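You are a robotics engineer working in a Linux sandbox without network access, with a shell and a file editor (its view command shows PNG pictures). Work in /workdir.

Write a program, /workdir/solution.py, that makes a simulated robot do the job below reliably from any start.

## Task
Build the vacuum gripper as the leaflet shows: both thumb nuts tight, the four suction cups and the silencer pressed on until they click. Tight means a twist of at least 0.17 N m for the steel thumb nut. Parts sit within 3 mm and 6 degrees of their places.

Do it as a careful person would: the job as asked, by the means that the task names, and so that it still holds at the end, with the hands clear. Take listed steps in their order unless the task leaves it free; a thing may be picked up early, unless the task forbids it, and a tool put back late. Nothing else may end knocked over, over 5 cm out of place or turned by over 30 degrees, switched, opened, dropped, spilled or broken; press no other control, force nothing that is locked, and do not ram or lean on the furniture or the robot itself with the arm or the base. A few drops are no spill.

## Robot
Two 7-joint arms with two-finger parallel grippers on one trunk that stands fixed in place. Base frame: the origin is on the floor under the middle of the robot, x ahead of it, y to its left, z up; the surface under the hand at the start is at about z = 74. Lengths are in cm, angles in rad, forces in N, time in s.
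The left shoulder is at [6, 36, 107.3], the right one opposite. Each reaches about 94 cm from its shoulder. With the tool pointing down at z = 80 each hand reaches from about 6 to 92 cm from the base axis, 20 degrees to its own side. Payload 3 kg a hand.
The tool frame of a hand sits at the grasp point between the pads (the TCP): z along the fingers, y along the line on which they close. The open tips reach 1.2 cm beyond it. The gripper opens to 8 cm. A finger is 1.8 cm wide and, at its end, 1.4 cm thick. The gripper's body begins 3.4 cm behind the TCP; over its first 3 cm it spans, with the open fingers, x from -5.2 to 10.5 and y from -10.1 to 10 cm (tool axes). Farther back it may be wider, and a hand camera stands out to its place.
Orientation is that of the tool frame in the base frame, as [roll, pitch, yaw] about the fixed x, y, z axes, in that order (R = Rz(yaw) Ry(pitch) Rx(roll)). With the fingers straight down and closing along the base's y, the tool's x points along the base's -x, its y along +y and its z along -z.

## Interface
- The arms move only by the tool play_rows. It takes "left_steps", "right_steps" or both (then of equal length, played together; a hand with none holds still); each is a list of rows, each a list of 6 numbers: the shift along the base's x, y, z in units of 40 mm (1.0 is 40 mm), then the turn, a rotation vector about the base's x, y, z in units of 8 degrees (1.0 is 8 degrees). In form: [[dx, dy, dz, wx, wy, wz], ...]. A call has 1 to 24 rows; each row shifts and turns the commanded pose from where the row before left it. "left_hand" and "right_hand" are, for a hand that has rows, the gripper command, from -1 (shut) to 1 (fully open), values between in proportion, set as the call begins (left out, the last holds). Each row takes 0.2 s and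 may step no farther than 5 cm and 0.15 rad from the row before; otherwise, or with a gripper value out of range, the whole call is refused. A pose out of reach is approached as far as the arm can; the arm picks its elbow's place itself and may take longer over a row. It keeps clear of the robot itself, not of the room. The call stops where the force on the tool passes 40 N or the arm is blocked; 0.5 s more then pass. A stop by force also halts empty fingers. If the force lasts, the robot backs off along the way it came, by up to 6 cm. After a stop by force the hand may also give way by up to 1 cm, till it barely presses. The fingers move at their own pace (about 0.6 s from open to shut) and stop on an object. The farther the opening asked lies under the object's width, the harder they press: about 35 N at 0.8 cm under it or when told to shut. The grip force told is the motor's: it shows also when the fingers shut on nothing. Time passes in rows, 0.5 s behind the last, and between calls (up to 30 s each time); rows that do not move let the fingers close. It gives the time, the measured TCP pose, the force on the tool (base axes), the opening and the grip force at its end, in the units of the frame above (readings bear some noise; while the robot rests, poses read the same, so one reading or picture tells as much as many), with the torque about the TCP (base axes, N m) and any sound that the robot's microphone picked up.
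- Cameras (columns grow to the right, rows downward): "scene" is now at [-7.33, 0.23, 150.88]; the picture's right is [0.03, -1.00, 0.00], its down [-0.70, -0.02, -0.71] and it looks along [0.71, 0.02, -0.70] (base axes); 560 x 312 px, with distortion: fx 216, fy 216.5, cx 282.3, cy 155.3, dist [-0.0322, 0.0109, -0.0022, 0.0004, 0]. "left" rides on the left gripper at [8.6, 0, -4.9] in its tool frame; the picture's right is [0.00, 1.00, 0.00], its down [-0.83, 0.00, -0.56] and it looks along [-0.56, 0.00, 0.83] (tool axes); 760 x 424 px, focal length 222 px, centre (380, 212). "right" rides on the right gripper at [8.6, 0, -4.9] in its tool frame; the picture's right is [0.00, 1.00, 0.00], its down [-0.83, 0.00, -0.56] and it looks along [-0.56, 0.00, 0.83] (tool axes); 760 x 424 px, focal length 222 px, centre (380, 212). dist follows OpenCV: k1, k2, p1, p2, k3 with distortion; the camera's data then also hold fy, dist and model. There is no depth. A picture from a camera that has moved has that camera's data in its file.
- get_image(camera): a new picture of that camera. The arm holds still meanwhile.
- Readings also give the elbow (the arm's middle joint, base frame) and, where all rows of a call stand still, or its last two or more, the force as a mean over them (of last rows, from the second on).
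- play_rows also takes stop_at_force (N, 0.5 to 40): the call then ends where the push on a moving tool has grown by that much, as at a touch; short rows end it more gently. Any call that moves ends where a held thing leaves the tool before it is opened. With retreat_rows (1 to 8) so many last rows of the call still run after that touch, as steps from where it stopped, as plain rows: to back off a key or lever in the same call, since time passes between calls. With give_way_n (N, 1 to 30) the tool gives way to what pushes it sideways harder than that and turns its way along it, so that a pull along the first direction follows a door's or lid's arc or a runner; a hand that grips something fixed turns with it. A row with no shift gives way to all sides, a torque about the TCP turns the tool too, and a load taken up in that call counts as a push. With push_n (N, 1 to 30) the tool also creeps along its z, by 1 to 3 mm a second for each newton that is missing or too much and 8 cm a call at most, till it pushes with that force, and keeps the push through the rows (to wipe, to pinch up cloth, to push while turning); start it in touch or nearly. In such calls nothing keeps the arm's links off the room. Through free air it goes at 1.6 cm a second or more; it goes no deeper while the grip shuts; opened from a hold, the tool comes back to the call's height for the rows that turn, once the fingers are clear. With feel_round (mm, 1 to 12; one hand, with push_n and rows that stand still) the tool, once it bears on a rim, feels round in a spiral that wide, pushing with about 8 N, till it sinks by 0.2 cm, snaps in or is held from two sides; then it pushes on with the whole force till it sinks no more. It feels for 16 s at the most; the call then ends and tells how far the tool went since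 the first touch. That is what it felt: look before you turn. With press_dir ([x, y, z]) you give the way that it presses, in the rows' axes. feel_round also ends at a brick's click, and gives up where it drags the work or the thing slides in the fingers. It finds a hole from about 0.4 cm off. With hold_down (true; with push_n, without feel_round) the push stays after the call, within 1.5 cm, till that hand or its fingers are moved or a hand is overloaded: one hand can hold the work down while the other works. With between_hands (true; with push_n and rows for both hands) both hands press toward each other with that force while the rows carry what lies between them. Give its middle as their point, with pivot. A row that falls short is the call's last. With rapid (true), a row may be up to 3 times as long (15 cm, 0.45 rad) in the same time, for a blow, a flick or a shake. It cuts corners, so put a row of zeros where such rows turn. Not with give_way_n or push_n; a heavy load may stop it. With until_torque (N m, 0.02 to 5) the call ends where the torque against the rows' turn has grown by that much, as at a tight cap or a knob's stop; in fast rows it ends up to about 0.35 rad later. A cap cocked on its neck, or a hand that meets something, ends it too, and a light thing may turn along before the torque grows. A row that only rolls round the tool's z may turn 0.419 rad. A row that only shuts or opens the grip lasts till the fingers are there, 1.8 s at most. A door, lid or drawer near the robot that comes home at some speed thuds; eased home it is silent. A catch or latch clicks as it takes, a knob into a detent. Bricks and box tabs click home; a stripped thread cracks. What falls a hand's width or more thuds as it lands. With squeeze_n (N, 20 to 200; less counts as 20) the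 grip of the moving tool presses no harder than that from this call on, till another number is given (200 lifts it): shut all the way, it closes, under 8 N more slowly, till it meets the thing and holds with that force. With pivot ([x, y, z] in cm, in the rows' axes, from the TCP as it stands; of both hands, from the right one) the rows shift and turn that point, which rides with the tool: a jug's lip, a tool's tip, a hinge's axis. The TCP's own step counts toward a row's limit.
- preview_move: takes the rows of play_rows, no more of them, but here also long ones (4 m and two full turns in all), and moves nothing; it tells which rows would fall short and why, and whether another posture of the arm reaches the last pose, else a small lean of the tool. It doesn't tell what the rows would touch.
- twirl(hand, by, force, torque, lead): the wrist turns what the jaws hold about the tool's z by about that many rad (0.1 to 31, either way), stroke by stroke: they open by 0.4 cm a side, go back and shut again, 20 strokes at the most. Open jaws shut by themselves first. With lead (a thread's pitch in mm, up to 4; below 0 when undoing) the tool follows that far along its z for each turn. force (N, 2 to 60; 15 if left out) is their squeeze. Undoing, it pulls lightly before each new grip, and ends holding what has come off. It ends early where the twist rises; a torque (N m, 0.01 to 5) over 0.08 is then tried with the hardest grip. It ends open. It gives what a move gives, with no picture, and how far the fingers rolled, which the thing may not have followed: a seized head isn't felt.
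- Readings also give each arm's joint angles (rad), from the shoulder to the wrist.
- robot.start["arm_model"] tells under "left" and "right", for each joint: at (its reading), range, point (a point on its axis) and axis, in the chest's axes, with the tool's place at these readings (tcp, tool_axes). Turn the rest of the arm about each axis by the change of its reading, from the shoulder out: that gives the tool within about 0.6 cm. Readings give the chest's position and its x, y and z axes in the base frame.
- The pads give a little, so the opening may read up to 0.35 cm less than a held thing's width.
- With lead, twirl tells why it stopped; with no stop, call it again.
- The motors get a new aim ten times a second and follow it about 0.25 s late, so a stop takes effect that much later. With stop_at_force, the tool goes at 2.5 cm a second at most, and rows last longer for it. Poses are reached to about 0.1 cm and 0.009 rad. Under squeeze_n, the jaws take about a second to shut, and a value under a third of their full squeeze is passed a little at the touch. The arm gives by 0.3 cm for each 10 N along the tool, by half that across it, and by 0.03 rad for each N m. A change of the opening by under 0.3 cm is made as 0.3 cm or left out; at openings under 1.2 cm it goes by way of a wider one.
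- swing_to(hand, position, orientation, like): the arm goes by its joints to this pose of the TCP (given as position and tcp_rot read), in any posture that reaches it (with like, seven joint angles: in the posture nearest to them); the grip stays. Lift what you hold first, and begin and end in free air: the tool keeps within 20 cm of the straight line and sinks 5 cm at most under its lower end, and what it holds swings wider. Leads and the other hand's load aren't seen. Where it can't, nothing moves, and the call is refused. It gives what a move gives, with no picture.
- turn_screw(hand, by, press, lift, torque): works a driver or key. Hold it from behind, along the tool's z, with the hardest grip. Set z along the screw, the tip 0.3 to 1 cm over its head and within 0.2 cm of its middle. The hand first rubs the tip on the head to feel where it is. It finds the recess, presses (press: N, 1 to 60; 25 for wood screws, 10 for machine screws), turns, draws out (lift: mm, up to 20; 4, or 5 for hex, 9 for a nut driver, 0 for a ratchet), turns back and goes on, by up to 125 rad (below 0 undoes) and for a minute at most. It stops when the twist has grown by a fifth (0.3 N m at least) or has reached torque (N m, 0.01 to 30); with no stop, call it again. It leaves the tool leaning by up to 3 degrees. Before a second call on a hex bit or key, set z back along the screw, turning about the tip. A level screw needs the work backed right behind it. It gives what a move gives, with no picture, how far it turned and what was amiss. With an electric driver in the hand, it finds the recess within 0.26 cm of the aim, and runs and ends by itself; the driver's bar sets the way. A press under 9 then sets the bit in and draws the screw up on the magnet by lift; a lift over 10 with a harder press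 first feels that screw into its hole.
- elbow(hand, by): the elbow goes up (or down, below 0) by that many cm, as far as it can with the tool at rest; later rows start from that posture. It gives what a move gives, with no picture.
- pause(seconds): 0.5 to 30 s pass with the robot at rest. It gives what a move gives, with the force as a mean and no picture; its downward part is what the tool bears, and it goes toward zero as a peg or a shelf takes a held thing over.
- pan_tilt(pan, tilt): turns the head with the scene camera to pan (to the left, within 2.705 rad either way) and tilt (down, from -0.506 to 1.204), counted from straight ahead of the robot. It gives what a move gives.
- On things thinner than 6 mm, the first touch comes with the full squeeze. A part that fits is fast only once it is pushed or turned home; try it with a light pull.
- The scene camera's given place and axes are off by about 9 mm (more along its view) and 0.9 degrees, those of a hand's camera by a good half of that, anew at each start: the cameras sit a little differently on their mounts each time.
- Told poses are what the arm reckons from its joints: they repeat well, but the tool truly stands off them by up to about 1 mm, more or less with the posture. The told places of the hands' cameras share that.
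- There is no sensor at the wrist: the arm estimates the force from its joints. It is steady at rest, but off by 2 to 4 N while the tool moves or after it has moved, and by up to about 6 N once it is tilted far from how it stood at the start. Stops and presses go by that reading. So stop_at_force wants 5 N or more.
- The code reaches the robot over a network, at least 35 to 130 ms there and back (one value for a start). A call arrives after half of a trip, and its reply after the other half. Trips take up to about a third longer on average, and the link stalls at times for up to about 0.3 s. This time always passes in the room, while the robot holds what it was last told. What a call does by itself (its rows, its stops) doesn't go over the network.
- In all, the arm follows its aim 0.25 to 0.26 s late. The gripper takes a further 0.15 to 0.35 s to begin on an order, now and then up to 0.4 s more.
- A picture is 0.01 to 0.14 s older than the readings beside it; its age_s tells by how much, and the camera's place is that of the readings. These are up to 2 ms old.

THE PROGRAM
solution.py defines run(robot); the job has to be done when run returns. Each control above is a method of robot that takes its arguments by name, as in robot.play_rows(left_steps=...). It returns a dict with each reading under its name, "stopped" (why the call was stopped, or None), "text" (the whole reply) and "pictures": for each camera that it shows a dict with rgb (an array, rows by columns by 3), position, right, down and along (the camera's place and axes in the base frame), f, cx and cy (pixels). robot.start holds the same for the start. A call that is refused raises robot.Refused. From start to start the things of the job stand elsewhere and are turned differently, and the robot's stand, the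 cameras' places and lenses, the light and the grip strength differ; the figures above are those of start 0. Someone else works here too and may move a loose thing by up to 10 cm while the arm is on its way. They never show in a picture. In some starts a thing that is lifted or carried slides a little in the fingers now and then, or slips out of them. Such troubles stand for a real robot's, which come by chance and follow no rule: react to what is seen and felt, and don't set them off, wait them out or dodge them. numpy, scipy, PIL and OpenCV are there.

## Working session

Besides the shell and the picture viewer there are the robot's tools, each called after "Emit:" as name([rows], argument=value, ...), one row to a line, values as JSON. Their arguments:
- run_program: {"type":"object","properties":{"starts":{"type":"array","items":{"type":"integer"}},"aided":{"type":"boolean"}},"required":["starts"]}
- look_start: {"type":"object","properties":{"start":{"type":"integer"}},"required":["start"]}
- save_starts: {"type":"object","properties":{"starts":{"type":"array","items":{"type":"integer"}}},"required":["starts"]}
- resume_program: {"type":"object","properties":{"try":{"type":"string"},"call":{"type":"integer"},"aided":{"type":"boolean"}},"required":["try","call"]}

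Start 0 reads:
clock: 0.0
left_position: [50.26, 30.28, 108.43]
left_tcp_rot: [3.141, 0.0, -3.141]
left_ft_force: [0.0, 0.0, 0.0]
left_ft_torque: [0.0, 0.0, 0.0]
left_opening: 8.0
left_grip_force: 0.0
left_joint angles: [0.049, -0.316, 0.075, 2.375, 0.026, 1.082, 0.106]
left_elbow: [4.01, 35.5, 139.89]
right_position: [55.26, -22.46, 108.33]
right_tcp_rot: [-3.142, 0.0, -3.142]
right_ft_force: [0.0, 0.0, 0.0]
right_ft_torque: [0.0, 0.0, 0.0]
right_opening: 8.0
right_grip_force: 0.0
right_joint angles: [0.166, -0.119, 0.099, 2.175, 0.014, 1.086, 0.258]
right_elbow: [10.21, -34.51, 139.68]
chest position: [0.0, 0.01, 107.3]
chest axes: [[1.0, 0.0, 0.0], [0.0, 1.0, 0.0], [0.0, 0.0, 1.0]]
head pan, tilt: [0.024, 0.777]
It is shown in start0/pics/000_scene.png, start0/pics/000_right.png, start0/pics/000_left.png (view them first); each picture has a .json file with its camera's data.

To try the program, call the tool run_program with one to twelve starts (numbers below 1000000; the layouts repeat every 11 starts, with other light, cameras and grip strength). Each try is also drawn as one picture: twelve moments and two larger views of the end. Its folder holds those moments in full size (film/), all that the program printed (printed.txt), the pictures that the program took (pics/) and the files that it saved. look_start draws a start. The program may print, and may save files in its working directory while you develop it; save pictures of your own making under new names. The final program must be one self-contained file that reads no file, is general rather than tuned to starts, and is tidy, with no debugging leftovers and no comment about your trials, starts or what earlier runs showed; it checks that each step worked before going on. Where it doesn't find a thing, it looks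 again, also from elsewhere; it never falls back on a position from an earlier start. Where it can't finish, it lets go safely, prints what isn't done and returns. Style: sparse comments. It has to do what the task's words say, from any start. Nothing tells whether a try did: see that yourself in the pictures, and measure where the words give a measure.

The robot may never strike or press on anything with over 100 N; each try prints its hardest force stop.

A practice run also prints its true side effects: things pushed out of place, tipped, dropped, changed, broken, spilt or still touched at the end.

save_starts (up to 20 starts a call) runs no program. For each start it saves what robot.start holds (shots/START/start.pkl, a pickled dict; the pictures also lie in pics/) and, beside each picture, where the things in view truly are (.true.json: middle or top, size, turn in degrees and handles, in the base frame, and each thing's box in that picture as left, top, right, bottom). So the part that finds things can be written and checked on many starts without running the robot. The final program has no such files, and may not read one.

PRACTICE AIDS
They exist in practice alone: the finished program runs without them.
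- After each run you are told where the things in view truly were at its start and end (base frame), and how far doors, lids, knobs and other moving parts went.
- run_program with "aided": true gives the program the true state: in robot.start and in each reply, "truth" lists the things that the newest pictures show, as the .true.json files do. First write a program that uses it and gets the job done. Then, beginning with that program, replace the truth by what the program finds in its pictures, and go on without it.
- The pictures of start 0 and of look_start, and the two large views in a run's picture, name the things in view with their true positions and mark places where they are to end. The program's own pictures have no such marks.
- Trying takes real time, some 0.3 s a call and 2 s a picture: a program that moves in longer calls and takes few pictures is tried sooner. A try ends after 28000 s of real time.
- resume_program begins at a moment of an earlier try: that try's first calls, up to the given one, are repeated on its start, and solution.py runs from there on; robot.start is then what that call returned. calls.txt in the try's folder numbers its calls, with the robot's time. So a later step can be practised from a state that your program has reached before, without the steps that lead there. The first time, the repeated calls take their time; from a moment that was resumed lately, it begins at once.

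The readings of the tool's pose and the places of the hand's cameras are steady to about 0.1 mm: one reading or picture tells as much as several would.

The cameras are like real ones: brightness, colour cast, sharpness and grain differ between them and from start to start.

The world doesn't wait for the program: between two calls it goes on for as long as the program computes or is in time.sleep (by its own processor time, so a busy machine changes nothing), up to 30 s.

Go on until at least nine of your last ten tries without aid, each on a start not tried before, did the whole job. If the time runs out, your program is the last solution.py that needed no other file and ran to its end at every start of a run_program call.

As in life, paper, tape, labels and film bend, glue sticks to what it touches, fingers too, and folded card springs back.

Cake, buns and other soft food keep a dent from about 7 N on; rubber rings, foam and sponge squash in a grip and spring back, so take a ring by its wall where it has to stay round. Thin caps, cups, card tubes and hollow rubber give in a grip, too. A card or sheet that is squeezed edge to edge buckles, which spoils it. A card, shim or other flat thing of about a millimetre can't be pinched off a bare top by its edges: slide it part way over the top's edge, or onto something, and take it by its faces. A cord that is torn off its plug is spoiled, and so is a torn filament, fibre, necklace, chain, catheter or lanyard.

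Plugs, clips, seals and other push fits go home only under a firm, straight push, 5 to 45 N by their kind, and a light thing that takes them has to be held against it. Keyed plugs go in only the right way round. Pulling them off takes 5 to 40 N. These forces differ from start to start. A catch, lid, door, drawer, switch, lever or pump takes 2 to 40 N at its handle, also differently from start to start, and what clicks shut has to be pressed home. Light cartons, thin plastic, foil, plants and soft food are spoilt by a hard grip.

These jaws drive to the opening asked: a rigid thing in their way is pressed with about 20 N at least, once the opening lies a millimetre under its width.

```bash
cd /workdir; ls -laR . | head -50; cat start0/pics/*.json; nproc; free -g; python3 -V; pip list 2>/dev/null
```

```text
.:
total 16
drwxr-xr-x  4 agent agent 4096 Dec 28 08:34 .
drwxr-xr-x 22 root  root  4096 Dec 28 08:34 ..
drwxr-xr-x  2 agent agent 4096 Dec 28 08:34 pics
drwxr-xr-x  3 agent agent 4096 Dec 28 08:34 start0

./pics:
total 8
drwxr-xr-x 2 agent agent 4096 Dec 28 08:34 .
drwxr-xr-x 4 agent agent 4096 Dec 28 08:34 ..

./start0:
total 12
drwxr-xr-x 3 agent agent 4096 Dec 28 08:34 .
drwxr-xr-x 4 agent agent 4096 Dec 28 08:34 ..
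drwxr-xr-x 2 agent agent 4096 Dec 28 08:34 pics

./start0/pics:
total 1072
drwxr-xr-x 2 agent agent   4096 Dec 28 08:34 .
drwxr-xr-x 3 agent agent   4096 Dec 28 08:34 ..
-rw-r--r-- 1 agent agent    194 Jan  1  1970 000_left.json
-rw-r--r-- 1 agent agent 430256 Jan  1  1970 000_left.png
-rw-r--r-- 1 agent agent    192 Jan  1  1970 000_right.json
-rw-r--r-- 1 agent agent 382273 Jan  1  1970 000_right.png
-rw-r--r-- 1 agent agent    273 Jan  1  1970 000_scene.json
-rw-r--r-- 1 agent agent 257035 Jan  1  1970 000_scene.png
{"position": [41.72, 30.26, 113.35], "right": [0.0001, 1.0, -0.0018], "down": [0.8272, 0.0009, 0.5618], "along": [0.5618, -0.0015, -0.8272], "f": 221.7, "cx": 380.0, "cy": 212.0, "age_s": 0.014}{"position": [46.71, -22.54, 113.17], "right": [0.0001, 1.0, -0.0014], "down": [0.8271, 0.0007, 0.562], "along": [0.562, -0.0013, -0.8271], "f": 221.7, "cx": 380.0, "cy": 212.0, "age_s": 0.04}{"position": [-7.33, 0.23, 150.88], "right": [0.0251, -0.9997, 0.0], "down": [-0.701, -0.0176, -0.7129], "along": [0.7127, 0.0179, -0.7013], "f": 216.0, "cx": 282.3, "cy": 155.3, "fy": 216.5, "dist": [-0.0322, 0.0109, -0.0022, 0.0004, 0], "model": "radial", "age_s": 0.015}2
               total        used        free      shared  buff/cache   available
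Mem:               3           0           3           0           0           3
Swap:              0           0           0
Python 3.13.15
```

View /workdir/start0/pics/000_scene.png

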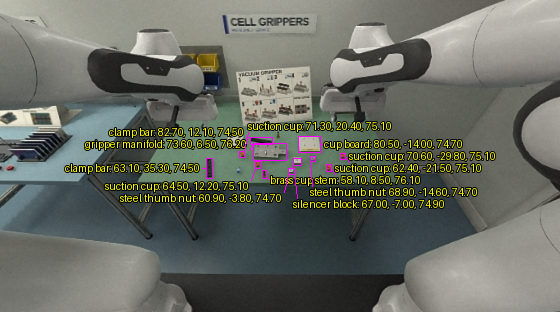

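View /workdir/start0/pics/000_right.png

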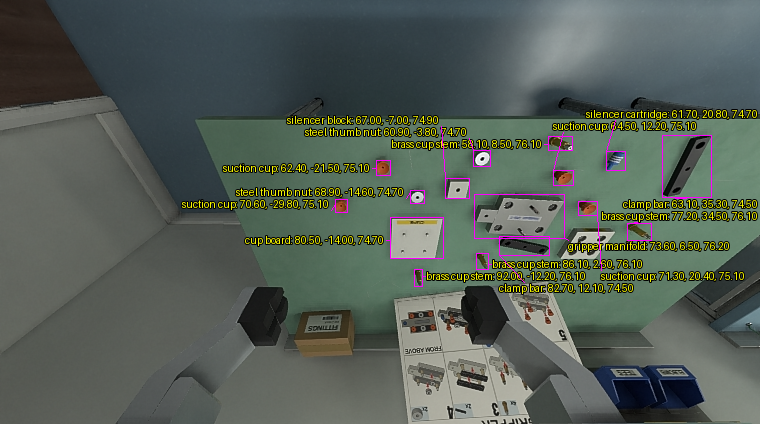

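View /workdir/start0/pics/000_left.png

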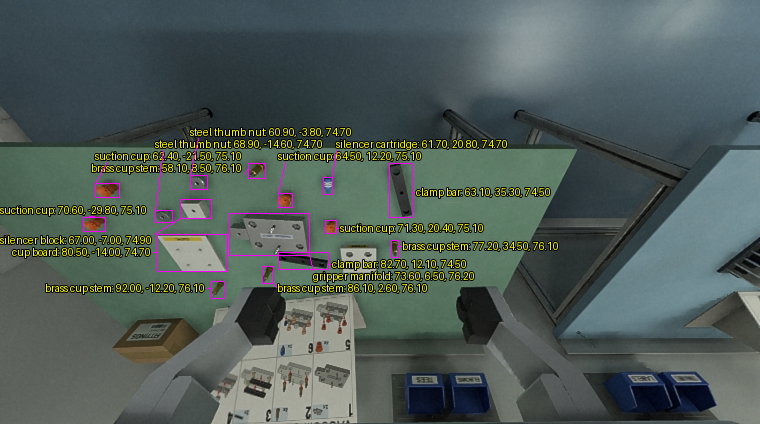

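Emit:
save_starts(starts=[0,1,2,3,4,5,6,7,8,9,10])

```text
shots/0: start.pkl, pics/000_scene.true.json, pics/000_right.true.json, pics/000_left.true.json
shots/1: start.pkl, pics/000_scene.true.json, pics/000_right.true.json, pics/000_left.true.json
shots/2: start.pkl, pics/000_scene.true.json, pics/000_right.true.json, pics/000_left.true.json
shots/3: start.pkl, pics/000_scene.true.json, pics/000_right.true.json, pics/000_left.true.json
shots/4: start.pkl, pics/000_scene.true.json, pics/000_right.true.json, pics/000_left.true.json
shots/5: start.pkl, pics/000_scene.true.json, pics/000_right.true.json, pics/000_left.true.json
shots/6: start.pkl, pics/000_scene.true.json, pics/000_right.true.json, pics/000_left.true.json
shots/7: start.pkl, pics/000_scene.true.json, pics/000_right.true.json, pics/000_left.true.json
shots/8: start.pkl, pics/000_scene.true.json, pics/000_right.true.json, pics/000_left.true.json
shots/9: start.pkl, pics/000_scene.true.json, pics/000_right.true.json, pics/000_left.true.json
shots/10: start.pkl, pics/000_scene.true.json, pics/000_right.true.json, pics/000_left.true.json
```

```bash
cd /workdir; ls -R shots | head -30; cat shots/0/pics/*right*.true.json; python3 -c "
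import cv2,scipy,numpy,PIL;print(cv2.__version__,scipy.__version__,numpy.__version__,PIL.__version__)
import pickle
d=pickle.load(open('shots/0/start.pkl','rb'))
for k,v in d.items():
    if k!='pictures': print(k,v)
    else:
        for c in v: print(c,{a:b for a,b in v[c].items() if a!='rgb'})
"; python3 -c "import matplotlib; print('mpl')"; python3 -c "import torch"; python3 -c "import mujoco"; which gcc g++
```

```text
shots:
0
1
10
2
3
4
5
6
7
8
9

shots/0:
pics
start.pkl

shots/0/pics:
000_left.json
000_left.png
000_left.true.json
000_right.json
000_right.png
000_right.true.json
000_scene.json
000_scene.png
000_scene.true.json

shots/1:
pics
{"time_s": 0.0, "things": [{"name": "gripper manifold", "centre": [73.6, 6.5, 76.2], "size": [16.0, 9.0, 4.4], "yaw": -94.0, "tilt": 0, "foot_top_z": [74.0, 78.4], "box": [474, 194, 564, 238]}, {"name": "brass cup stem", "centre": [58.1, 8.5, 76.1], "size": [1.6, 1.6, 4.3], "yaw": 74.0, "tilt": 0, "foot_top_z": [74.0, 78.3], "box": [548, 136, 572, 150]}, {"name": "brass cup stem", "centre": [86.1, 2.6, 76.1], "size": [1.6, 1.6, 4.3], "yaw": 50.0, "tilt": 0, "foot_top_z": [74.0, 78.3], "box": [476, 253, 488, 269]}, {"name": "brass cup stem", "centre": [77.2, 34.5, 76.1], "size": [1.6, 1.6, 4.3], "yaw": -14.0, "tilt": 0, "foot_top_z": [74.0, 78.3], "box": [627, 223, 651, 240]}, {"name": "brass cup stem", "centre": [92.0, -12.2, 76.1], "size": [1.6, 1.6, 4.3], "yaw": -96.0, "tilt": 0, "foot_top_z": [74.0, 78.3], "box": [414, 269, 422, 286]}, {"name": "clamp bar", "centre": [63.1, 35.3, 74.5], "size": [11.8, 2.2, 1.0], "yaw": 16.0, "tilt": 0, "foot_top_z": [74.0, 75.0], "box": [662, 135, 711, 197]}, {"name": "clamp bar", "centre": [82.7, 12.1, 74.5], "size": [11.8, 2.2, 1.0], "yaw": -105.0, "tilt": 0, "foot_top_z": [74.0, 75.0],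 "box": [499, 236, 549, 255]}, {"name": "suction cup", "centre": [71.3, 20.4, 75.1], "size": [2.4, 2.3, 2.2], "yaw": -26.0, "tilt": 0, "foot_top_z": [74.0, 76.2], "box": [578, 201, 597, 215]}, {"name": "suction cup", "centre": [64.5, 12.2, 75.1], "size": [2.4, 2.3, 2.2], "yaw": 116.0, "tilt": 0, "foot_top_z": [74.0, 76.2], "box": [553, 170, 573, 185]}, {"name": "suction cup", "centre": [70.6, -29.8, 75.1], "size": [2.4, 2.3, 2.2], "yaw": 26.0, "tilt": 0, "foot_top_z": [74.0, 76.2], "box": [335, 199, 347, 212]}, {"name": "suction cup", "centre": [62.4, -21.5, 75.1], "size": [2.4, 2.3, 2.2], "yaw": 21.0, "tilt": 0, "foot_top_z": [74.0, 76.2], "box": [376, 160, 390, 175]}, {"name": "steel thumb nut", "centre": [68.9, -14.6, 74.7], "size": [2.5, 2.5, 1.4], "yaw": 30.0, "tilt": 0, "foot_top_z": [74.0, 75.4], "box": [410, 190, 424, 203]}, {"name": "steel thumb nut", "centre": [60.9, -3.8, 74.7], "size": [2.5, 2.5, 1.4], "yaw": -53.0, "tilt": 0, "foot_top_z": [74.0, 75.4], "box": [473, 150, 490, 166]}, {"name": "silencer cartridge", "centre": [61.7, 20.8, 74.7], "size": [1.5, 1.5, 3.3], "yaw": -95.0, "tilt": 90, "foot_top_z": [74.0, 75.5], "box": [606, 151, 625, 170]}, {"name": "silencer block", "centre": [67.0, -7.0, 74.9], "size": [3.6, 3.6, 1.8], "yaw": -90.0, "tilt": 0, "foot_top_z": [74.0, 75.8], "box": [445, 178, 469, 198]}, {"name": "cup board", "centre": [80.5, -14.0, 74.7], "size": [11.0, 12.0, 1.4], "yaw": -90.0, "tilt": 0, "foot_top_z": [74.0, 75.4], "box": [390, 217, 443, 258]}]}4.12.0 1.16.1 2.3.5 12.3.0
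stopped None
text clock: 0.0
left_position: [50.26, 30.28, 108.43]
left_tcp_rot: [3.141, 0.0, -3.141]
left_ft_force: [0.0, 0.0, 0.0]
left_ft_torque: [0.0, 0.0, 0.0]
left_opening: 8.0
left_grip_force: 0.0
left_joint angles: [0.049, -0.316, 0.075, 2.375, 0.026, 1.082, 0.106]
left_elbow: [4.01, 35.5, 139.89]
right_position: [55.26, -22.46, 108.33]
right_tcp_rot: [-3.142, 0.0, -3.142]
right_ft_force: [0.0, 0.0, 0.0]
right_ft_torque: [0.0, 0.0, 0.0]
right_opening: 8.0
right_grip_force: 0.0
right_joint angles: [0.166, -0.119, 0.099, 2.175, 0.014, 1.086, 0.258]
right_elbow: [10.21, -34.51, 139.68]
chest position: [0.0, 0.01, 107.3]
chest axes: [[1.0, 0.0, 0.0], [0.0, 1.0, 0.0], [0.0, 0.0, 1.0]]
head pan, tilt: [0.024, 0.777]
clock 0.0
left_position [50.26, 30.28, 108.43]
left_tcp_rot [3.141, 0.0, -3.141]
left_ft_force [0.0, 0.0, 0.0]
left_ft_torque [0.0, 0.0, 0.0]
left_opening 8.0
left_grip_force 0.0
left_joint angles [0.049, -0.316, 0.075, 2.375, 0.026, 1.082, 0.106]
left_elbow [4.01, 35.5, 139.89]
right_position [55.26, -22.46, 108.33]
right_tcp_rot [-3.142, 0.0, -3.142]
right_ft_force [0.0, 0.0, 0.0]
right_ft_torque [0.0, 0.0, 0.0]
right_opening 8.0
right_grip_force 0.0
right_joint angles [0.166, -0.119, 0.099, 2.175, 0.014, 1.086, 0.258]
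right_elbow [10.21, -34.51, 139.68]
chest position [0.0, 0.01, 107.3]
chest axes [[1.0, 0.0, 0.0], [0.0, 1.0, 0.0], [0.0, 0.0, 1.0]]
head pan, tilt [0.024, 0.777]
scene {'position': array([ -7.33,   0.23, 150.88]), 'right': array([ 0.0251, -0.9997,  0.    ]), 'down': array([-0.701 , -0.0176, -0.7129]), 'along': array([ 0.7127,  0.0179, -0.7013]), 'f': 216.0, 'cx': 282.3, 'cy': 155.3, 'fy': 216.5, 'dist': array([-0.0322,  0.0109, -0.0022,  0.0004,  0.    ]), 'model': 'radial', 'age_s': 0.015}
right {'position': array([ 46.71, -22.54, 113.17]), 'right': array([ 1.0e-04,  1.0e+00, -1.4e-03]), 'down': array([8.271e-01, 7.000e-04, 5.620e-01]), 'along': array([ 0.562 , -0.0013, -0.8271]), 'f': 221.7, 'cx': 380.0, 'cy': 212.0, 'age_s': 0.04}
left {'position': array([ 41.72,  30.26, 113.35]), 'right': array([ 1.0e-04,  1.0e+00, -1.8e-03]), 'down': array([0.8272, 0.0009, 0.5618]), 'along': array([ 0.5618, -0.0015, -0.8272]), 'f': 221.7, 'cx': 380.0, 'cy': 212.0, 'age_s': 0.014}
arm_model {'left': {'at': [0.04835, -0.31573, 0.07505, 2.37487, 0.02653, 1.08158, 0.10716], 'range': [[-2.86234, 2.86234], [-1.72788, 1.72788], [-2.86234, 2.86234], [0.10472, 3.03687], [-2.86234, 2.86234], [-0.57596, 3.12414], [-3.64774, 2.07694]], 'point': [[6.0, 36.0, 0.0], [6.0, 36.0, 0.0], [-3.8, 36.47, 30.04], [3.98, 35.48, 32.59], [41.51, 31.22, 21.84], [41.51, 31.22, 21.84], [50.26, 30.27, 11.14]], 'axis': [[0.0, 0.0, -1.0], [0.0483, 0.9988, 0.0], [0.3102, -0.015, -0.9506], [0.1194, 0.9926, 0.0233], [-0.8777, 0.0945, 0.4697], [0.107, 0.9943, -0.0002], [-0.0002, 0.0002, 1.0]], 'slides': [False, False, False, False, False, False, False], 'tcp': [50.26, 30.27, 1.14], 'tool_axes': [[-1.0, 0.0, -0.0002], [0.0, 1.0, -0.0002], [0.0002, -0.0002, -1.0]]}, 'right': {'at': [0.16528, -0.11886, 0.09966, 2.17416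, 0.01326, 1.08542, 0.25813], 'range': [[-2.86234, 2.86234], [-1.72788, 1.72788], [-2.86234, 2.86234], [0.10472, 3.03687], [-2.86234, 2.86234], [-0.57596, 3.12414], [-3.64774, 2.07694]], 'point': [[6.0, -36.0, 0.0], [6.0, -36.0, 0.0], [2.31, -36.62, 31.38], [10.21, -34.46, 32.35], [46.75, -24.71, 21.74], [46.75, -24.71, 21.74], [55.26, -22.46, 11.04]], 'axis': [[0.0, 0.0, 1.0], [-0.1646, 0.9864, 0.0], [-0.1169, -0.0195, 0.993], [-0.2612, 0.9652, -0.0118], [0.8553, 0.2258, -0.4664], [-0.2553, 0.9669, -0.0001], [0.0002, 0.0, -1.0]], 'slides': [False, False, False, False, False, False, False], 'tcp': [55.26, -22.46, 1.04], 'tool_axes': [[-1.0, -0.0001, -0.0002], [-0.0001, 1.0, 0.0], [0.0002, 0.0, -1.0]]}}Traceback (most recent call last):
  File "<string>", line 1, in <module>
    import matplotlib; print('mpl')
    ^^^^^^^^^^^^^^^^^
ModuleNotFoundError: No module named 'matplotlib'
Traceback (most recent call last):
  File "<string>", line 1, in <module>
    import torch
ModuleNotFoundError: No module named 'torch'
which: no gcc in (/usr/local/sbin:/usr/local/bin:/usr/sbin:/usr/bin:/sbin:/bin)
which: no g++ in (/usr/local/sbin:/usr/local/bin:/usr/sbin:/usr/bin:/sbin:/bin)
```

```bash
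cd /workdir; python3 -c "
import json,glob
for s in range(11):
    seen={}
    for c in ['scene','left','right']:
        for t in json.load(open(f'shots/{s}/pics/000_{c}.true.json'))['things']:
            seen[(t['name'],tuple(t['centre']))]=t
    print('---',s)
    for k in sorted(seen):
        t=seen[k]; print(' ',t['name'][:14],t['centre'],t['size'] if s==0 or t['name'] in('gripper manifold','cup board','silencer cartridge') else '',t['yaw'],t['tilt'] or '', {a:b for a,b in t.items() if a not in ('name','centre','size','yaw','tilt','foot_top_z','box')} or '')
"
python3 -c "
import cv2,numpy as np
ims=[cv2.imread(f'/workdir/shots/{s}/pics/000_scene.png')[50:230,140:420] for s in range(11)]
ims.append(ims[0]*0)
ims=[cv2.resize(i,None,fx=1.8,fy=1.8,interpolation=cv2.INTER_CUBIC) for i in ims]
cv2.imwrite('/workdir/pics/scenes.png',np.vstack([np.hstack(ims[i*3:i*3+3]) for i in range(4)]))
"
```

```text
--- 0
  brass cup stem [58.1, 8.5, 76.1] [1.6, 1.6, 4.3] 74.0  
  brass cup stem [77.2, 34.5, 76.1] [1.6, 1.6, 4.3] -14.0  
  brass cup stem [86.1, 2.6, 76.1] [1.6, 1.6, 4.3] 50.0  
  brass cup stem [92.0, -12.2, 76.1] [1.6, 1.6, 4.3] -96.0  
  clamp bar [63.1, 35.3, 74.5] [11.8, 2.2, 1.0] 16.0  
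  clamp bar [82.7, 12.1, 74.5] [11.8, 2.2, 1.0] -105.0  
  cup board [80.5, -14.0, 74.7] [11.0, 12.0, 1.4] -90.0  
  gripper manifo [73.6, 6.5, 76.2] [16.0, 9.0, 4.4] -94.0  
  silencer block [67.0, -7.0, 74.9] [3.6, 3.6, 1.8] -90.0  
  silencer cartr [61.7, 20.8, 74.7] [1.5, 1.5, 3.3] -95.0 90 
  steel thumb nu [60.9, -3.8, 74.7] [2.5, 2.5, 1.4] -53.0  
  steel thumb nu [68.9, -14.6, 74.7] [2.5, 2.5, 1.4] 30.0  
  suction cup [62.4, -21.5, 75.1] [2.4, 2.3, 2.2] 21.0  
  suction cup [64.5, 12.2, 75.1] [2.4, 2.3, 2.2] 116.0  
  suction cup [70.6, -29.8, 75.1] [2.4, 2.3, 2.2] 26.0  
  suction cup [71.3, 20.4, 75.1] [2.4, 2.3, 2.2] -26.0  
--- 1
  brass cup stem [62.5, 17.1, 76.1]  173.0  
  brass cup stem [64.8, 12.3, 76.1]  97.0  
  brass cup stem [73.5, 20.8, 76.1]  49.0  
  brass cup stem [86.9, 39.6, 76.1]  48.0  
  clamp bar [59.8, 41.7, 74.5]  -91.0  
  clamp bar [65.1, 37.7, 74.5]  -78.0  
  cup board [80.5, -9.0, 74.7] [11.0, 12.0, 1.4] -90.0  
  gripper manifo [80.4, 6.4, 76.2] [16.0, 9.0, 4.4] -95.0  
  silencer block [67.0, -2.0, 74.9]  -90.0  
  silencer cartr [86.9, 21.0, 74.7] [1.5, 1.5, 3.3] -175.0 90 
  steel thumb nu [69.5, 28.0, 74.7]  -128.0  
  steel thumb nu [89.3, -20.3, 74.7]  95.0  
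  suction cup [60.5, -5.2, 75.1]  -22.0  
  suction cup [64.7, -18.1, 75.1]  -76.0  
  suction cup [65.8, 3.1, 75.1]  -166.0  
  suction cup [67.5, 16.3, 75.1]  42.0  
--- 2
  brass cup stem [60.7, 1.6, 76.1]  -71.0  
  brass cup stem [73.5, -8.4, 76.1]  64.0  
  brass cup stem [77.2, 3.9, 76.1]  66.0  
  brass cup stem [80.9, 19.1, 76.1]  84.0  
  clamp bar [69.9, 18.2, 74.5]  -172.0  
  clamp bar [73.8, -0.5, 74.5]  -4.0  
  cup board [80.5, -29.0, 74.7] [11.0, 12.0, 1.4] -90.0  
  gripper manifo [87.0, -5.5, 76.2] [16.0, 9.0, 4.4] -92.0  
  silencer block [67.0, -22.0, 74.9]  -90.0  
  silencer cartr [64.0, 6.7, 74.7] [1.5, 1.5, 3.3] 159.0 90 
  steel thumb nu [57.7, -27.0, 74.7]  94.0  
  steel thumb nu [71.8, -45.6, 74.7]  -14.0  
  suction cup [58.9, -42.8, 75.1]  -11.0  
  suction cup [72.2, -13.2, 75.1]  162.0  
  suction cup [76.3, -45.3, 75.1]  -94.0  
  suction cup [86.4, -16.7, 75.1]  -76.0  
--- 3
  brass cup stem [68.8, -13.9, 76.1]  17.0  
  brass cup stem [74.4, 17.3, 76.1]  9.0  
  brass cup stem [85.1, -9.9, 76.1]  -63.0  
  brass cup stem [90.2, 5.9, 76.1]  20.0  
  clamp bar [59.2, 0.9, 74.5]  83.0  
  clamp bar [61.8, 15.3, 74.5]  -49.0  
  cup board [80.5, -29.0, 74.7] [11.0, 12.0, 1.4] -90.0  
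  gripper manifo [73.0, 0.2, 76.2] [16.0, 9.0, 4.4] -4.0  
  silencer block [67.0, -22.0, 74.9]  -90.0  
  silencer cartr [79.4, -14.8, 74.7] [1.5, 1.5, 3.3] 12.0 90 
  steel thumb nu [74.1, -15.5, 74.7]  176.0  
  steel thumb nu [86.3, -37.7, 74.7]  17.0  
  suction cup [64.7, -9.9, 75.1]  -159.0  
  suction cup [66.0, -27.6, 75.1]  -160.0  
  suction cup [80.2, -10.2, 75.1]  -174.0  
  suction cup [89.9, -8.7, 75.1]  54.0  
--- 4
  brass cup stem [60.0, 8.2, 76.1]  -22.0  
  brass cup stem [73.6, -12.3, 76.1]  90.0  
  brass cup stem [74.1, 24.3, 76.1]  120.0  
  brass cup stem [85.1, -10.1, 76.1]  -45.0  
  clamp bar [63.1, 19.4, 74.5]  -116.0  
  clamp bar [77.2, -4.6, 74.5]  -1.0  
  gripper manifo [61.5, -4.2, 76.2] [16.0, 9.0, 4.4] -94.0  
  silencer block [67.0, -22.0, 74.9]  -90.0  
  silencer cartr [81.0, 1.2, 74.7] [1.5, 1.5, 3.3] -55.0 90 
  steel thumb nu [59.9, -25.6, 74.7]  -89.0  
  steel thumb nu [70.0, -16.3, 74.7]  -109.0  
  stem block [82.0, 11.0, 74.7]  -90.0  
  suction cup [60.5, -17.7, 75.1]  -60.0  
  suction cup [71.8, 2.2, 75.1]  -174.0  
  suction cup [72.1, -38.2, 75.1]  -34.0  
  suction cup [79.5, -19.9, 75.1]  73.0  
--- 5
  brass cup stem [61.3, -11.8, 76.1]  -1.0  
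  brass cup stem [68.0, -26.5, 76.1]  103.0  
  brass cup stem [82.0, 15.7, 76.1]  48.0  
  brass cup stem [90.2, -24.1, 76.1]  -97.0  
  clamp bar [61.0, -0.9, 74.5]  169.0  
  clamp bar [63.2, 13.9, 74.5]  22.0  
  cup board [80.5, -39.0, 74.7] [11.0, 12.0, 1.4] -90.0  
  gripper manifo [79.2, -20.9, 76.2] [16.0, 9.0, 4.4] -66.0  
  silencer block [67.0, -32.0, 74.9]  -90.0  
  silencer cartr [63.5, -17.2, 74.7] [1.5, 1.5, 3.3] -90.0 90 
  steel thumb nu [79.1, -6.9, 74.7]  -46.0  
  steel thumb nu [89.5, -39.4, 74.7]  -17.0  
  suction cup [68.3, -21.2, 75.1]  -118.0  
  suction cup [68.3, -14.9, 75.1]  -155.0  
  suction cup [70.4, -45.6, 75.1]  -106.0  
  suction cup [85.3, -7.1, 75.1]  -120.0  
--- 6
  brass cup stem [57.0, 14.9, 76.1]  126.0  
  brass cup stem [65.7, 28.5, 76.1]  -175.0  
  brass cup stem [66.2, 40.2, 76.1]  -28.0  
  brass cup stem [71.3, 27.2, 76.1]  -14.0  
  clamp bar [57.4, 28.1, 74.5]  -92.0  
  clamp bar [66.6, 22.7, 74.5]  -177.0  
  cup board [78.1, -14.1, 74.7] [11.0, 12.0, 1.4] -118.0  
  gripper manifo [69.7, 9.9, 76.2] [16.0, 9.0, 4.4] 156.0  
  silencer block [67.0, -2.0, 74.9]  -90.0  
  silencer cartr [77.4, 22.7, 74.7] [1.5, 1.5, 3.3] -15.0 90 
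  steel thumb nu [60.6, -19.1, 74.7]  -16.0  
  steel thumb nu [89.0, 11.7, 74.7]  -140.0  
  suction cup [69.5, -17.8, 74.9]  -75.0 78 
  suction cup [82.2, 18.0, 75.1]  167.0  
  suction cup [84.4, 5.9, 75.1]  145.0  
  suction cup [89.2, 20.1, 75.1]  165.0  
--- 7
  brass cup stem [63.5, 0.4, 76.1]  43.0  
  brass cup stem [67.9, 6.0, 76.1]  -92.0  
  brass cup stem [68.5, 11.0, 76.1]  -11.0  
  brass cup stem [70.0, -3.5, 76.1]  -86.0  
  clamp bar [68.5, 24.3, 74.5]  -104.0  
  clamp bar [87.4, 30.9, 74.5]  -19.0  
  gripper manifo [80.2, 7.0, 76.2] [16.0, 9.0, 4.4] -94.0  
  silencer block [67.0, -12.0, 74.9]  -90.0  
  silencer cartr [59.7, -10.1, 74.7] [1.5, 1.5, 3.3] -36.0 90 
  steel thumb nu [61.8, 5.0, 74.7]  97.0  
  steel thumb nu [71.9, -34.1, 74.7]  -79.0  
  stem block [82.0, 21.0, 74.7]  -90.0  
  suction cup [65.5, -6.5, 75.1]  1.0  
  suction cup [67.5, -20.3, 75.1]  108.0  
  suction cup [71.0, -26.2, 75.1]  126.0  
  suction cup [88.5, -11.2, 75.1]  2.0 180 
--- 8
  brass cup stem [57.3, 6.2, 76.1]  138.0  
  brass cup stem [61.4, 13.1, 76.1]  52.0  
  brass cup stem [70.8, 25.9, 76.1]  -37.0  
  brass cup stem [78.3, 11.3, 76.1]  83.0  
  clamp bar [63.3, 25.1, 74.5]  109.0  
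  clamp bar [84.7, 33.6, 74.5]  143.0  
  gripper manifo [69.9, 1.0, 76.2] [16.0, 9.0, 4.4] 9.0  
  silencer block [67.0, -12.0, 74.9]  -90.0  
  silencer cartr [86.7, 10.5, 74.7] [1.5, 1.5, 3.3] 2.0 90 
  steel thumb nu [65.7, -22.4, 74.7]  -1.0  
  steel thumb nu [78.9, -11.5, 74.7]  -108.0  
  stem block [82.0, 21.0, 74.7]  -90.0  
  suction cup [66.0, -30.6, 75.1]  27.0  
  suction cup [68.7, -22.1, 75.0]  -83.0 78 
  suction cup [71.2, 11.4, 75.1]  114.0  
  suction cup [82.9, 12.2, 75.1]  8.0  
--- 9
  brass cup stem [63.7, -8.2, 76.1]  17.0  
  brass cup stem [66.0, -2.5, 76.1]  173.0  
  brass cup stem [70.8, -24.2, 76.1]  175.0  
  brass cup stem [83.0, 10.7, 76.1]  -102.0  
  clamp bar [64.2, 1.3, 74.5]  -2.0  
  clamp bar [64.7, -17.9, 74.5]  81.0  
  cup board [80.5, -39.0, 74.7] [11.0, 12.0, 1.4] -90.0  
  gripper manifo [81.8, -11.4, 76.2] [16.0, 9.0, 4.4] 178.0  
  silencer block [67.0, -32.0, 74.9]  -90.0  
  silencer cartr [81.0, -52.6, 74.7] [1.5, 1.5, 3.3] -119.0 90 
  steel thumb nu [71.4, -20.0, 74.7]  33.0  
  steel thumb nu [75.2, -27.7, 74.7]  161.0  
  suction cup [61.4, -34.7, 75.1]  109.0  
  suction cup [63.0, -39.4, 75.1]  114.0  
  suction cup [70.2, -10.9, 75.1]  0.0  
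  suction cup [86.3, -21.7, 75.1]  160.0  
--- 10
  brass cup stem [58.0, 30.3, 76.1]  46.0  
  brass cup stem [64.0, 4.2, 76.1]  -160.0  
  brass cup stem [67.7, 21.3, 76.1]  -172.0  
  brass cup stem [68.9, 32.7, 76.1]  -18.0  
  clamp bar [61.4, 21.0, 74.5]  -107.0  
  clamp bar [73.1, 38.6, 74.5]  -6.0  
  cup board [80.5, -9.0, 74.7] [11.0, 12.0, 1.4] -90.0  
  gripper manifo [78.8, 13.5, 76.2] [16.0, 9.0, 4.4] -110.0  
  silencer block [67.0, -2.0, 74.9]  -90.0  
  silencer cartr [63.0, 12.4, 74.7] [1.5, 1.5, 3.3] -80.0 90 
  steel thumb nu [63.8, -10.9, 74.7]  148.0  
  steel thumb nu [89.3, 10.3, 74.7]  111.0  
  suction cup [63.5, -20.1, 75.1]  172.0  
  suction cup [75.5, 1.2, 75.1]  31.0  
  suction cup [80.9, -20.4, 75.1]  132.0  
  suction cup [85.2, 0.4, 75.1]  168.0  
```

View /workdir/pics/scenes.png

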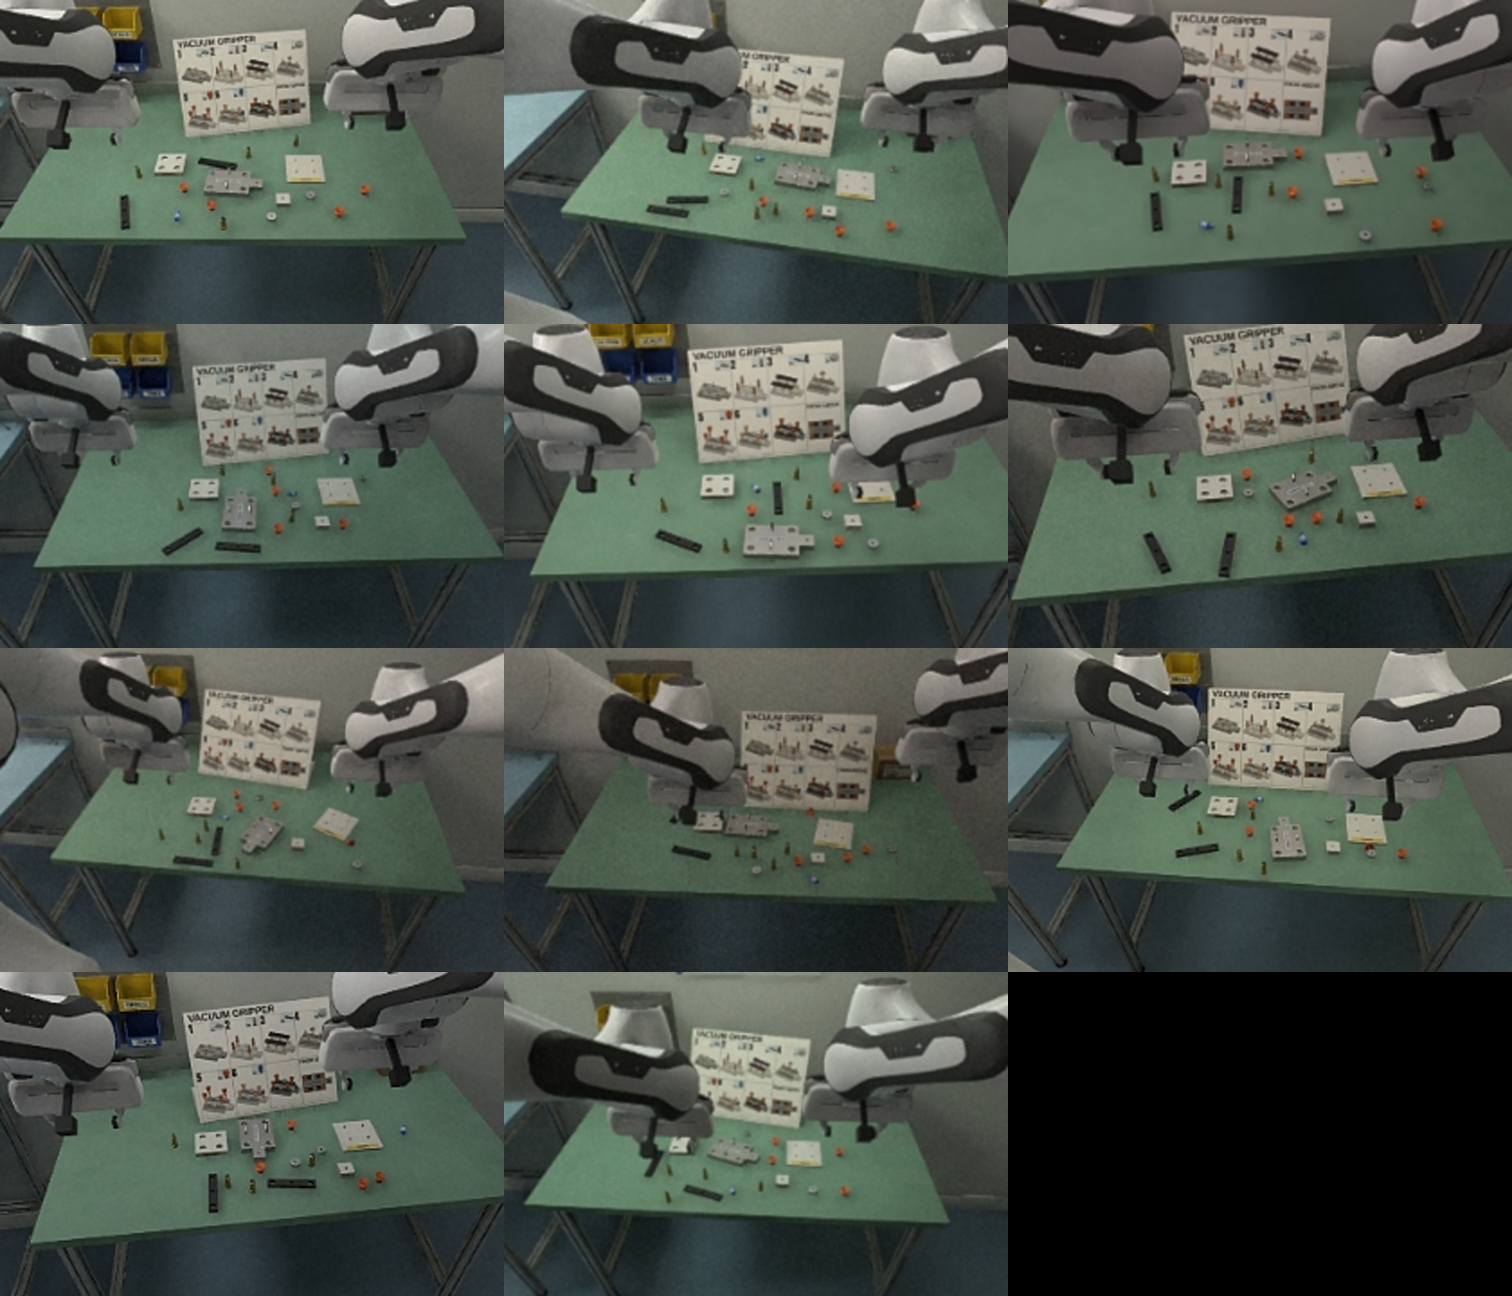

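```bash
mkdir -p /workdir/dev; cd /workdir; cat > dev/base.py <<'EOF'
import numpy as np, cv2
from scipy.spatial.transform import Rotation as Rot

def rpy(v): return Rot.from_euler('xyz', v).as_matrix()
DOWN = np.diag([-1.0, 1.0, -1.0])
def rz(a): return Rot.from_euler('z', a).as_matrix()
def ry(a): return Rot.from_euler('y', a).as_matrix()
def rx(a): return Rot.from_euler('x', a).as_matrix()
CAM = np.array([8.6,0,-4.9])
class Arm:
    def __init__(s, robot, side):
        s.r, s.side = robot, side
        s.last = robot.start
        s.p = np.array(robot.start[side+'_position'], float)
        s.R = rpy(robot.start[side+'_tcp_rot'])
    def sync(s, o):
        s.last = o
        s.p = np.array(o[s.side+'_position'], float); s.R = rpy(o[s.side+'_tcp_rot'])
    def go(s, p=None, R=None, grip=None, step=4.5, **kw):
        p = s.p if p is None else np.array(p, float); R = s.R if R is None else R
        d = p - s.p; w = Rot.from_matrix(R @ s.R.T).as_rotvec()
        n = max(1, int(np.ceil(np.linalg.norm(d)/step)), int(np.ceil(np.linalg.norm(w)/0.14)))
        row = list(d/n/4) + list(np.degrees(w)/n/8)
        while n > 0:
            k = min(n, 24); n -= k
            a = {s.side+'_steps': [row]*k}
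            if grip is not None: a[s.side+'_hand'] = grip
            o = s.r.play_rows(**a, **kw)
            if o['stopped']: print('stopped', o['stopped']); break
        s.sync(o)
        return o
    def look(s):
        return s.r.get_image(camera=s.side)
EOF
cat dev/base.py > solution.py; cat >> solution.py <<'EOF'
def run(robot):
    L = Arm(robot,'left'); Rr = Arm(robot,'right')
    o = L.go([60,30,105]); print(o['text']); print(list(o.keys()), list(o.get('pictures',{}).keys()))
    # leaflet
    R = ry(-0.6) @ DOWN
    for y,z in [(2,102),(-8,102),(10,102),(2,92)]:
        o = L.go([90,y,z], R); print(o['text'])
        o = L.look()
    print(o['text'])
    o = L.go([80,5,100], ry(0.0)@DOWN)
    o = L.go([76,5,88], DOWN); L.look()
    o = L.go([80,6.5,86], ry(0.3)@DOWN); L.look()
EOF
```

```text
(no output)
```

```bash
cd /workdir; python3 -c "
import pickle,numpy as np
d=pickle.load(open('shots/0/start.pkl','rb'))
def ray(c,u,v): return c['along']+(u-c['cx'])/c['f']*c['right']+(v-c['cy'])/c['f']*c['down']
c=d['pictures']['right']
for u,v in [(394,298),(555,290)]:
    r=ray(c,u,v); print(c['position']+r*(74-c['position'][2])/r[2])
c=d['pictures']['scene']
for u,v in [(243,125),(312,121),(236,71),(309,66)]:
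    r=ray(c,u,v); print(c['position']+r*(74-c['position'][2])/r[2], [ (c['position']+r*(x-c['position'][0])/r[0]).round(1) for x in (105,110,115)])
"
```

```text
[103.47653382 -18.54572972  74.        ]
[99.70934273 26.43512515 74.        ]
[95.78270372 26.09023093 74.        ] [array([105. ,  28.4,  67.1]), array([110. ,  29.7,  63.4]), array([115. ,  30.9,  59.7])]
[100.84264726 -15.03424262  74.        ] [array([105. , -15.6,  71. ]), array([110. , -16.3,  67.5]), array([115. , -17. ,  63.9])]
[170.91890432  43.67107713  74.        ] [array([105. ,  27.6, 102.4]), array([110. ,  28.8, 100.3]), array([115. ,  30. ,  98.1])]
[182.82637158 -18.37649477  74.        ] [array([105. , -10.8, 105.5]), array([110. , -11.3, 103.4]), array([115. , -11.7, 101.4])]
```

```bash
cd /workdir; cat dev/base.py > solution.py; cat >> solution.py <<'EOF'
def run(robot):
    L = Arm(robot,'left'); Rr = Arm(robot,'right')
    o = Rr.go([45,-40,108]);
    o = L.go([60,30,105]); print(o['text']); print(list(o.keys()), list(o.get('pictures',{}).keys()))
    R = ry(-0.6) @ DOWN
    for x,y,z in [(88,5,97),(96,15,98),(96,5,98),(96,-5,98),(94,-5,87),(94,5,87),(94,15,87)]:
        o = L.go([x,y,z], R); print(o['left_position'],o['left_tcp_rot'],o['stopped'])
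        o = L.look()
    print(o['text'])
    o = L.go([80,5,100], ry(0.0)@DOWN)
    o = L.go([74,6,86], DOWN); L.look()
    o = L.go([76,6.5,84], ry(0.3)@DOWN); L.look()
EOF
```

```text
(no output)
```

Emit:
run_program(starts=[0], aided=true)

```text
start 0: the program ran to its end; ended at 20 s after 21 calls; force stops 0; side effects: none; picture: runs/002_start0/film.png
truly, at the start (base frame, cm): gripper manifold middle [73.6, 6.5, 76.2], turned -94.0 degrees; brass cup stem middle [58.1, 8.5, 76.1], turned 74.0 degrees; brass cup stem middle [86.1, 2.6, 76.1], turned 50.0 degrees; brass cup stem middle [77.2, 34.5, 76.1], turned -14.0 degrees; brass cup stem middle [92.0, -12.2, 76.1], turned -96.0 degrees; clamp bar middle [63.1, 35.3, 74.5], turned 16.0 degrees; clamp bar middle [82.7, 12.1, 74.5], turned -105.0 degrees; suction cup middle [71.3, 20.4, 75.1], turned -26.0 degrees; suction cup middle [64.5, 12.2, 75.1], turned 116.0 degrees; suction cup middle [70.6, -29.8, 75.1], turned 26.0 degrees; suction cup middle [62.4, -21.5, 75.1], turned 21.0 degrees; steel thumb nut middle [68.9, -14.6, 74.7], turned 30.0 degrees; steel thumb nut middle [60.9, -3.8, 74.7], turned -53.0 degrees; silencer cartridge middle [61.7, 20.8, 74.7], turned -95.0 degrees; silencer block middle [67.0, -7.0, 74.9], turned -90.0 degrees; cup board middle [80.5, -14.0, 74.7], turned -90.0 degrees
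truly, at the end (base frame, cm): gripper manifold middle [73.6, 6.5, 76.2], turned -94.0 degrees; brass cup stem middle [58.1, 8.5, 76.1], turned 74.0 degrees; brass cup stem middle [86.1, 2.6, 76.1], turned 50.0 degrees; brass cup stem middle [77.2, 34.5, 76.1], turned -14.0 degrees; clamp bar middle [63.1, 35.3, 74.5], turned 16.0 degrees; clamp bar middle [82.7, 12.1, 74.5], turned -105.0 degrees; suction cup middle [71.3, 20.4, 75.1], turned -26.0 degrees; suction cup middle [64.5, 12.2, 75.1], turned 116.0 degrees; suction cup middle [70.6, -29.8, 75.1], turned 26.0 degrees; suction cup middle [62.4, -21.5, 75.1], turned 21.0 degrees; steel thumb nut middle [68.9, -14.6, 74.7], turned 30.0 degrees; steel thumb nut middle [60.9, -3.8, 74.7], turned -53.0 degrees; silencer cartridge middle [61.7, 20.8, 74.7], turned -95.0 degrees; silencer block middle [67.0, -7.0, 74.9], turned -90.0 degrees; stem block middle [82.0, 26.0, 74.7], turned -90.0 degrees; cup board middle [80.5, -14.0, 74.7], turned -90.0 degrees
clock: 2.9
left_position: [59.97, 29.99, 105.05]
left_tcp_rot: [3.141, -0.002, -3.141]
left_ft_force: [0.0, -0.7, 1.1]
left_ft_torque: [0.12, -0.04, -0.07]
left_opening: 8.0
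left_grip_force: 0.2
left_joint angles: [0.037, 0.009, 0.073, 2.112, 0.0, 1.023, 0.11]
left_elbow: [14.51, 35.11, 138.79]
right_position: [44.95, -40.01, 108.0]
right_tcp_rot: [-3.142, 0.002, -3.142]
right_ft_force: [0.6, -1.2, 2.7]
right_ft_torque: [0.18, 0.2, 0.07]
right_opening: 8.0
right_grip_force: 0.1
right_joint angles: [0.016, -0.489, -0.108, 2.538, -0.058, 1.091, -0.054]
right_elbow: [-1.6, -36.99, 138.99]
left joints allow a turn about the tool's z of: [3.665, -1.92]
chest position: [-0.04, 0.01, 107.3]
chest axes: [[1.0, 0.0, 0.0004], [0.0, 1.0, 0.0], [-0.0004, 0.0, 1.0]]
head pan, tilt: [0.024, 0.777]
['stopped', 'text', 'clock', 'left_position', 'left_tcp_rot', 'left_ft_force', 'left_ft_torque', 'left_opening', 'left_grip_force', 'left_joint angles', 'left_elbow', 'right_position', 'right_tcp_rot', 'right_ft_force', 'right_ft_torque', 'right_opening', 'right_grip_force', 'right_joint angles', 'right_elbow', "left joints allow a turn about the tool's z of", 'chest position', 'chest axes', 'head pan, tilt', 'truth', 'pictures'] []
[88.0, 5.02, 97.01] [3.14, 0.6, 3.138] None
[93.22, 11.82, 97.76] [-3.138, 0.602, -3.138] None
[93.23, 11.83, 97.74] [-3.138, 0.602, -3.136] None
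[93.21, 11.73, 97.7] [-3.136, 0.602, -3.136] None
[93.1, 11.37, 97.4] [-3.138, 0.602, -3.136] None
[93.01, 10.94, 96.6] [-3.138, 0.602, -3.136] None
[93.74, 15.0, 86.95] [-3.138, 0.602, 3.138] None
taken
```

```bash
cd /workdir; ls -R runs/002_start0 | head -70; cat runs/002_start0/calls.txt
```

```text
runs/002_start0:
calls.txt
film
film.png
pics
printed.txt
solution.py

runs/002_start0/film:
00_0s.png
01_0s.png
02_6s.png
03_6s.png
04_6s.png
05_11s.png
06_11s.png
07_17s.png
08_17s.png
09_17s.png
10_20s.png
11_20s.png

runs/002_start0/pics:
000_left.json
000_left.png
000_right.json
000_right.png
000_scene.json
000_scene.png
005_left.json
005_left.png
007_left.json
007_left.png
009_left.json
009_left.png
011_left.json
011_left.png
014_left.json
014_left.png
016_left.json
016_left.png
018_left.json
018_left.png
022_left.json
022_left.png
024_left.json
024_left.png
1 1.6 s play_rows
2 2.9 s play_rows
3 6.0 s play_rows
4 6.1 s get_image
5 8.3 s play_rows
6 8.4 s get_image
7 9.3 s play_rows
8 9.4 s get_image
9 10.2 s play_rows
10 10.3 s get_image
11 11.3 s play_rows
12 11.4 s get_image
13 12.4 s play_rows
14 12.5 s get_image
15 14.5 s play_rows
16 14.6 s get_image
17 16.5 s play_rows
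18 18.4 s play_rows
19 18.5 s get_image
20 19.9 s play_rows
21 20.1 s get_image
```

View /workdir/runs/002_start0/film.png

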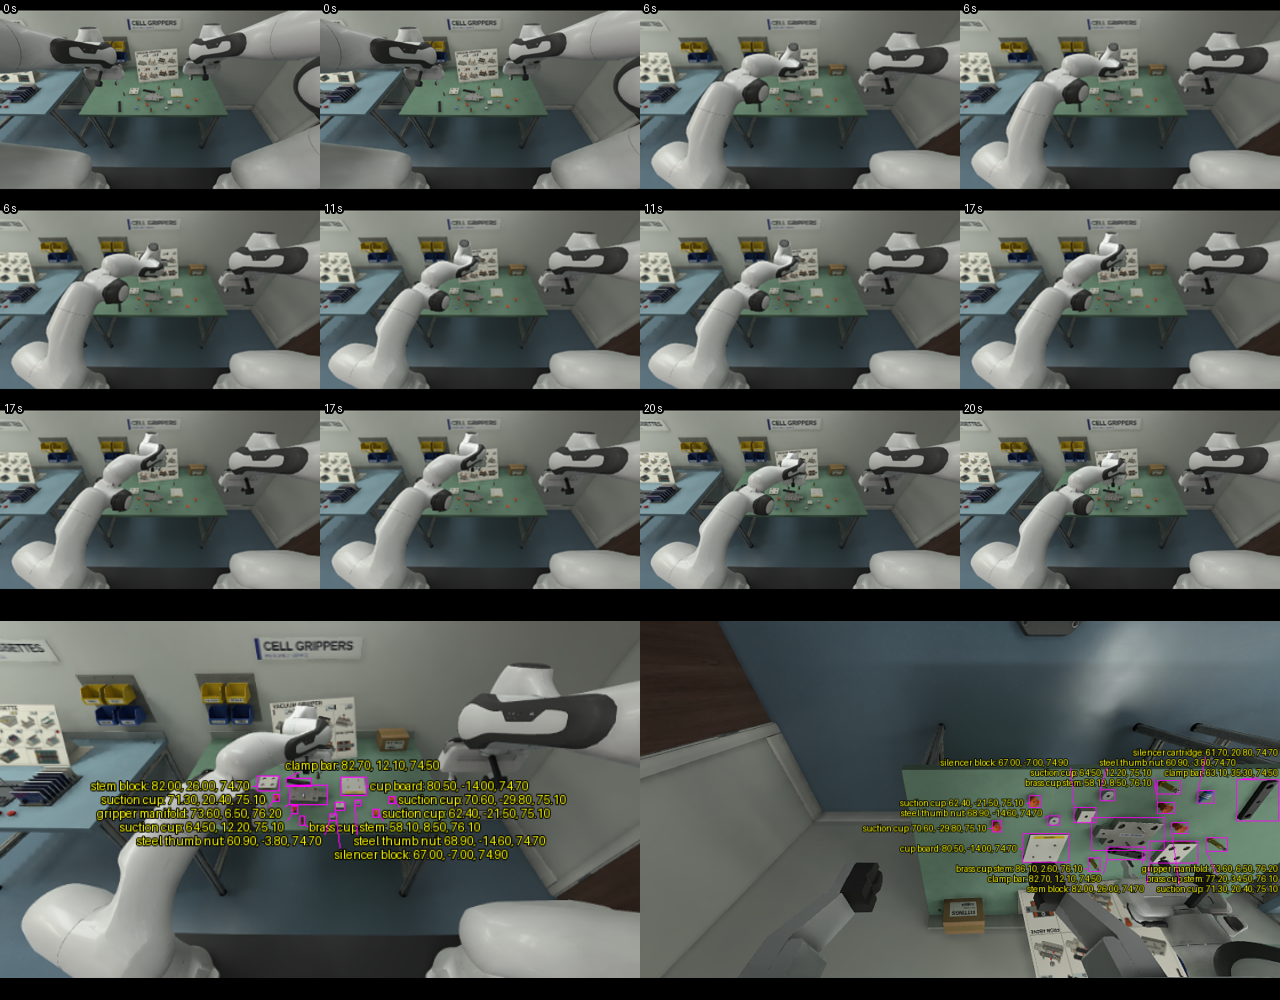

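```bash
cd /workdir; python3 -c "
import cv2,numpy as np
for n in ['005','007','018','022','024']:
    i=cv2.imread(f'runs/002_start0/pics/{n}_left.png')[::-1,::-1]
    cv2.imwrite(f'pics/v{n}.png',cv2.resize(i,None,fx=2.2,fy=2.2,interpolation=cv2.INTER_CUBIC))
"
```

```text
(no output)
```

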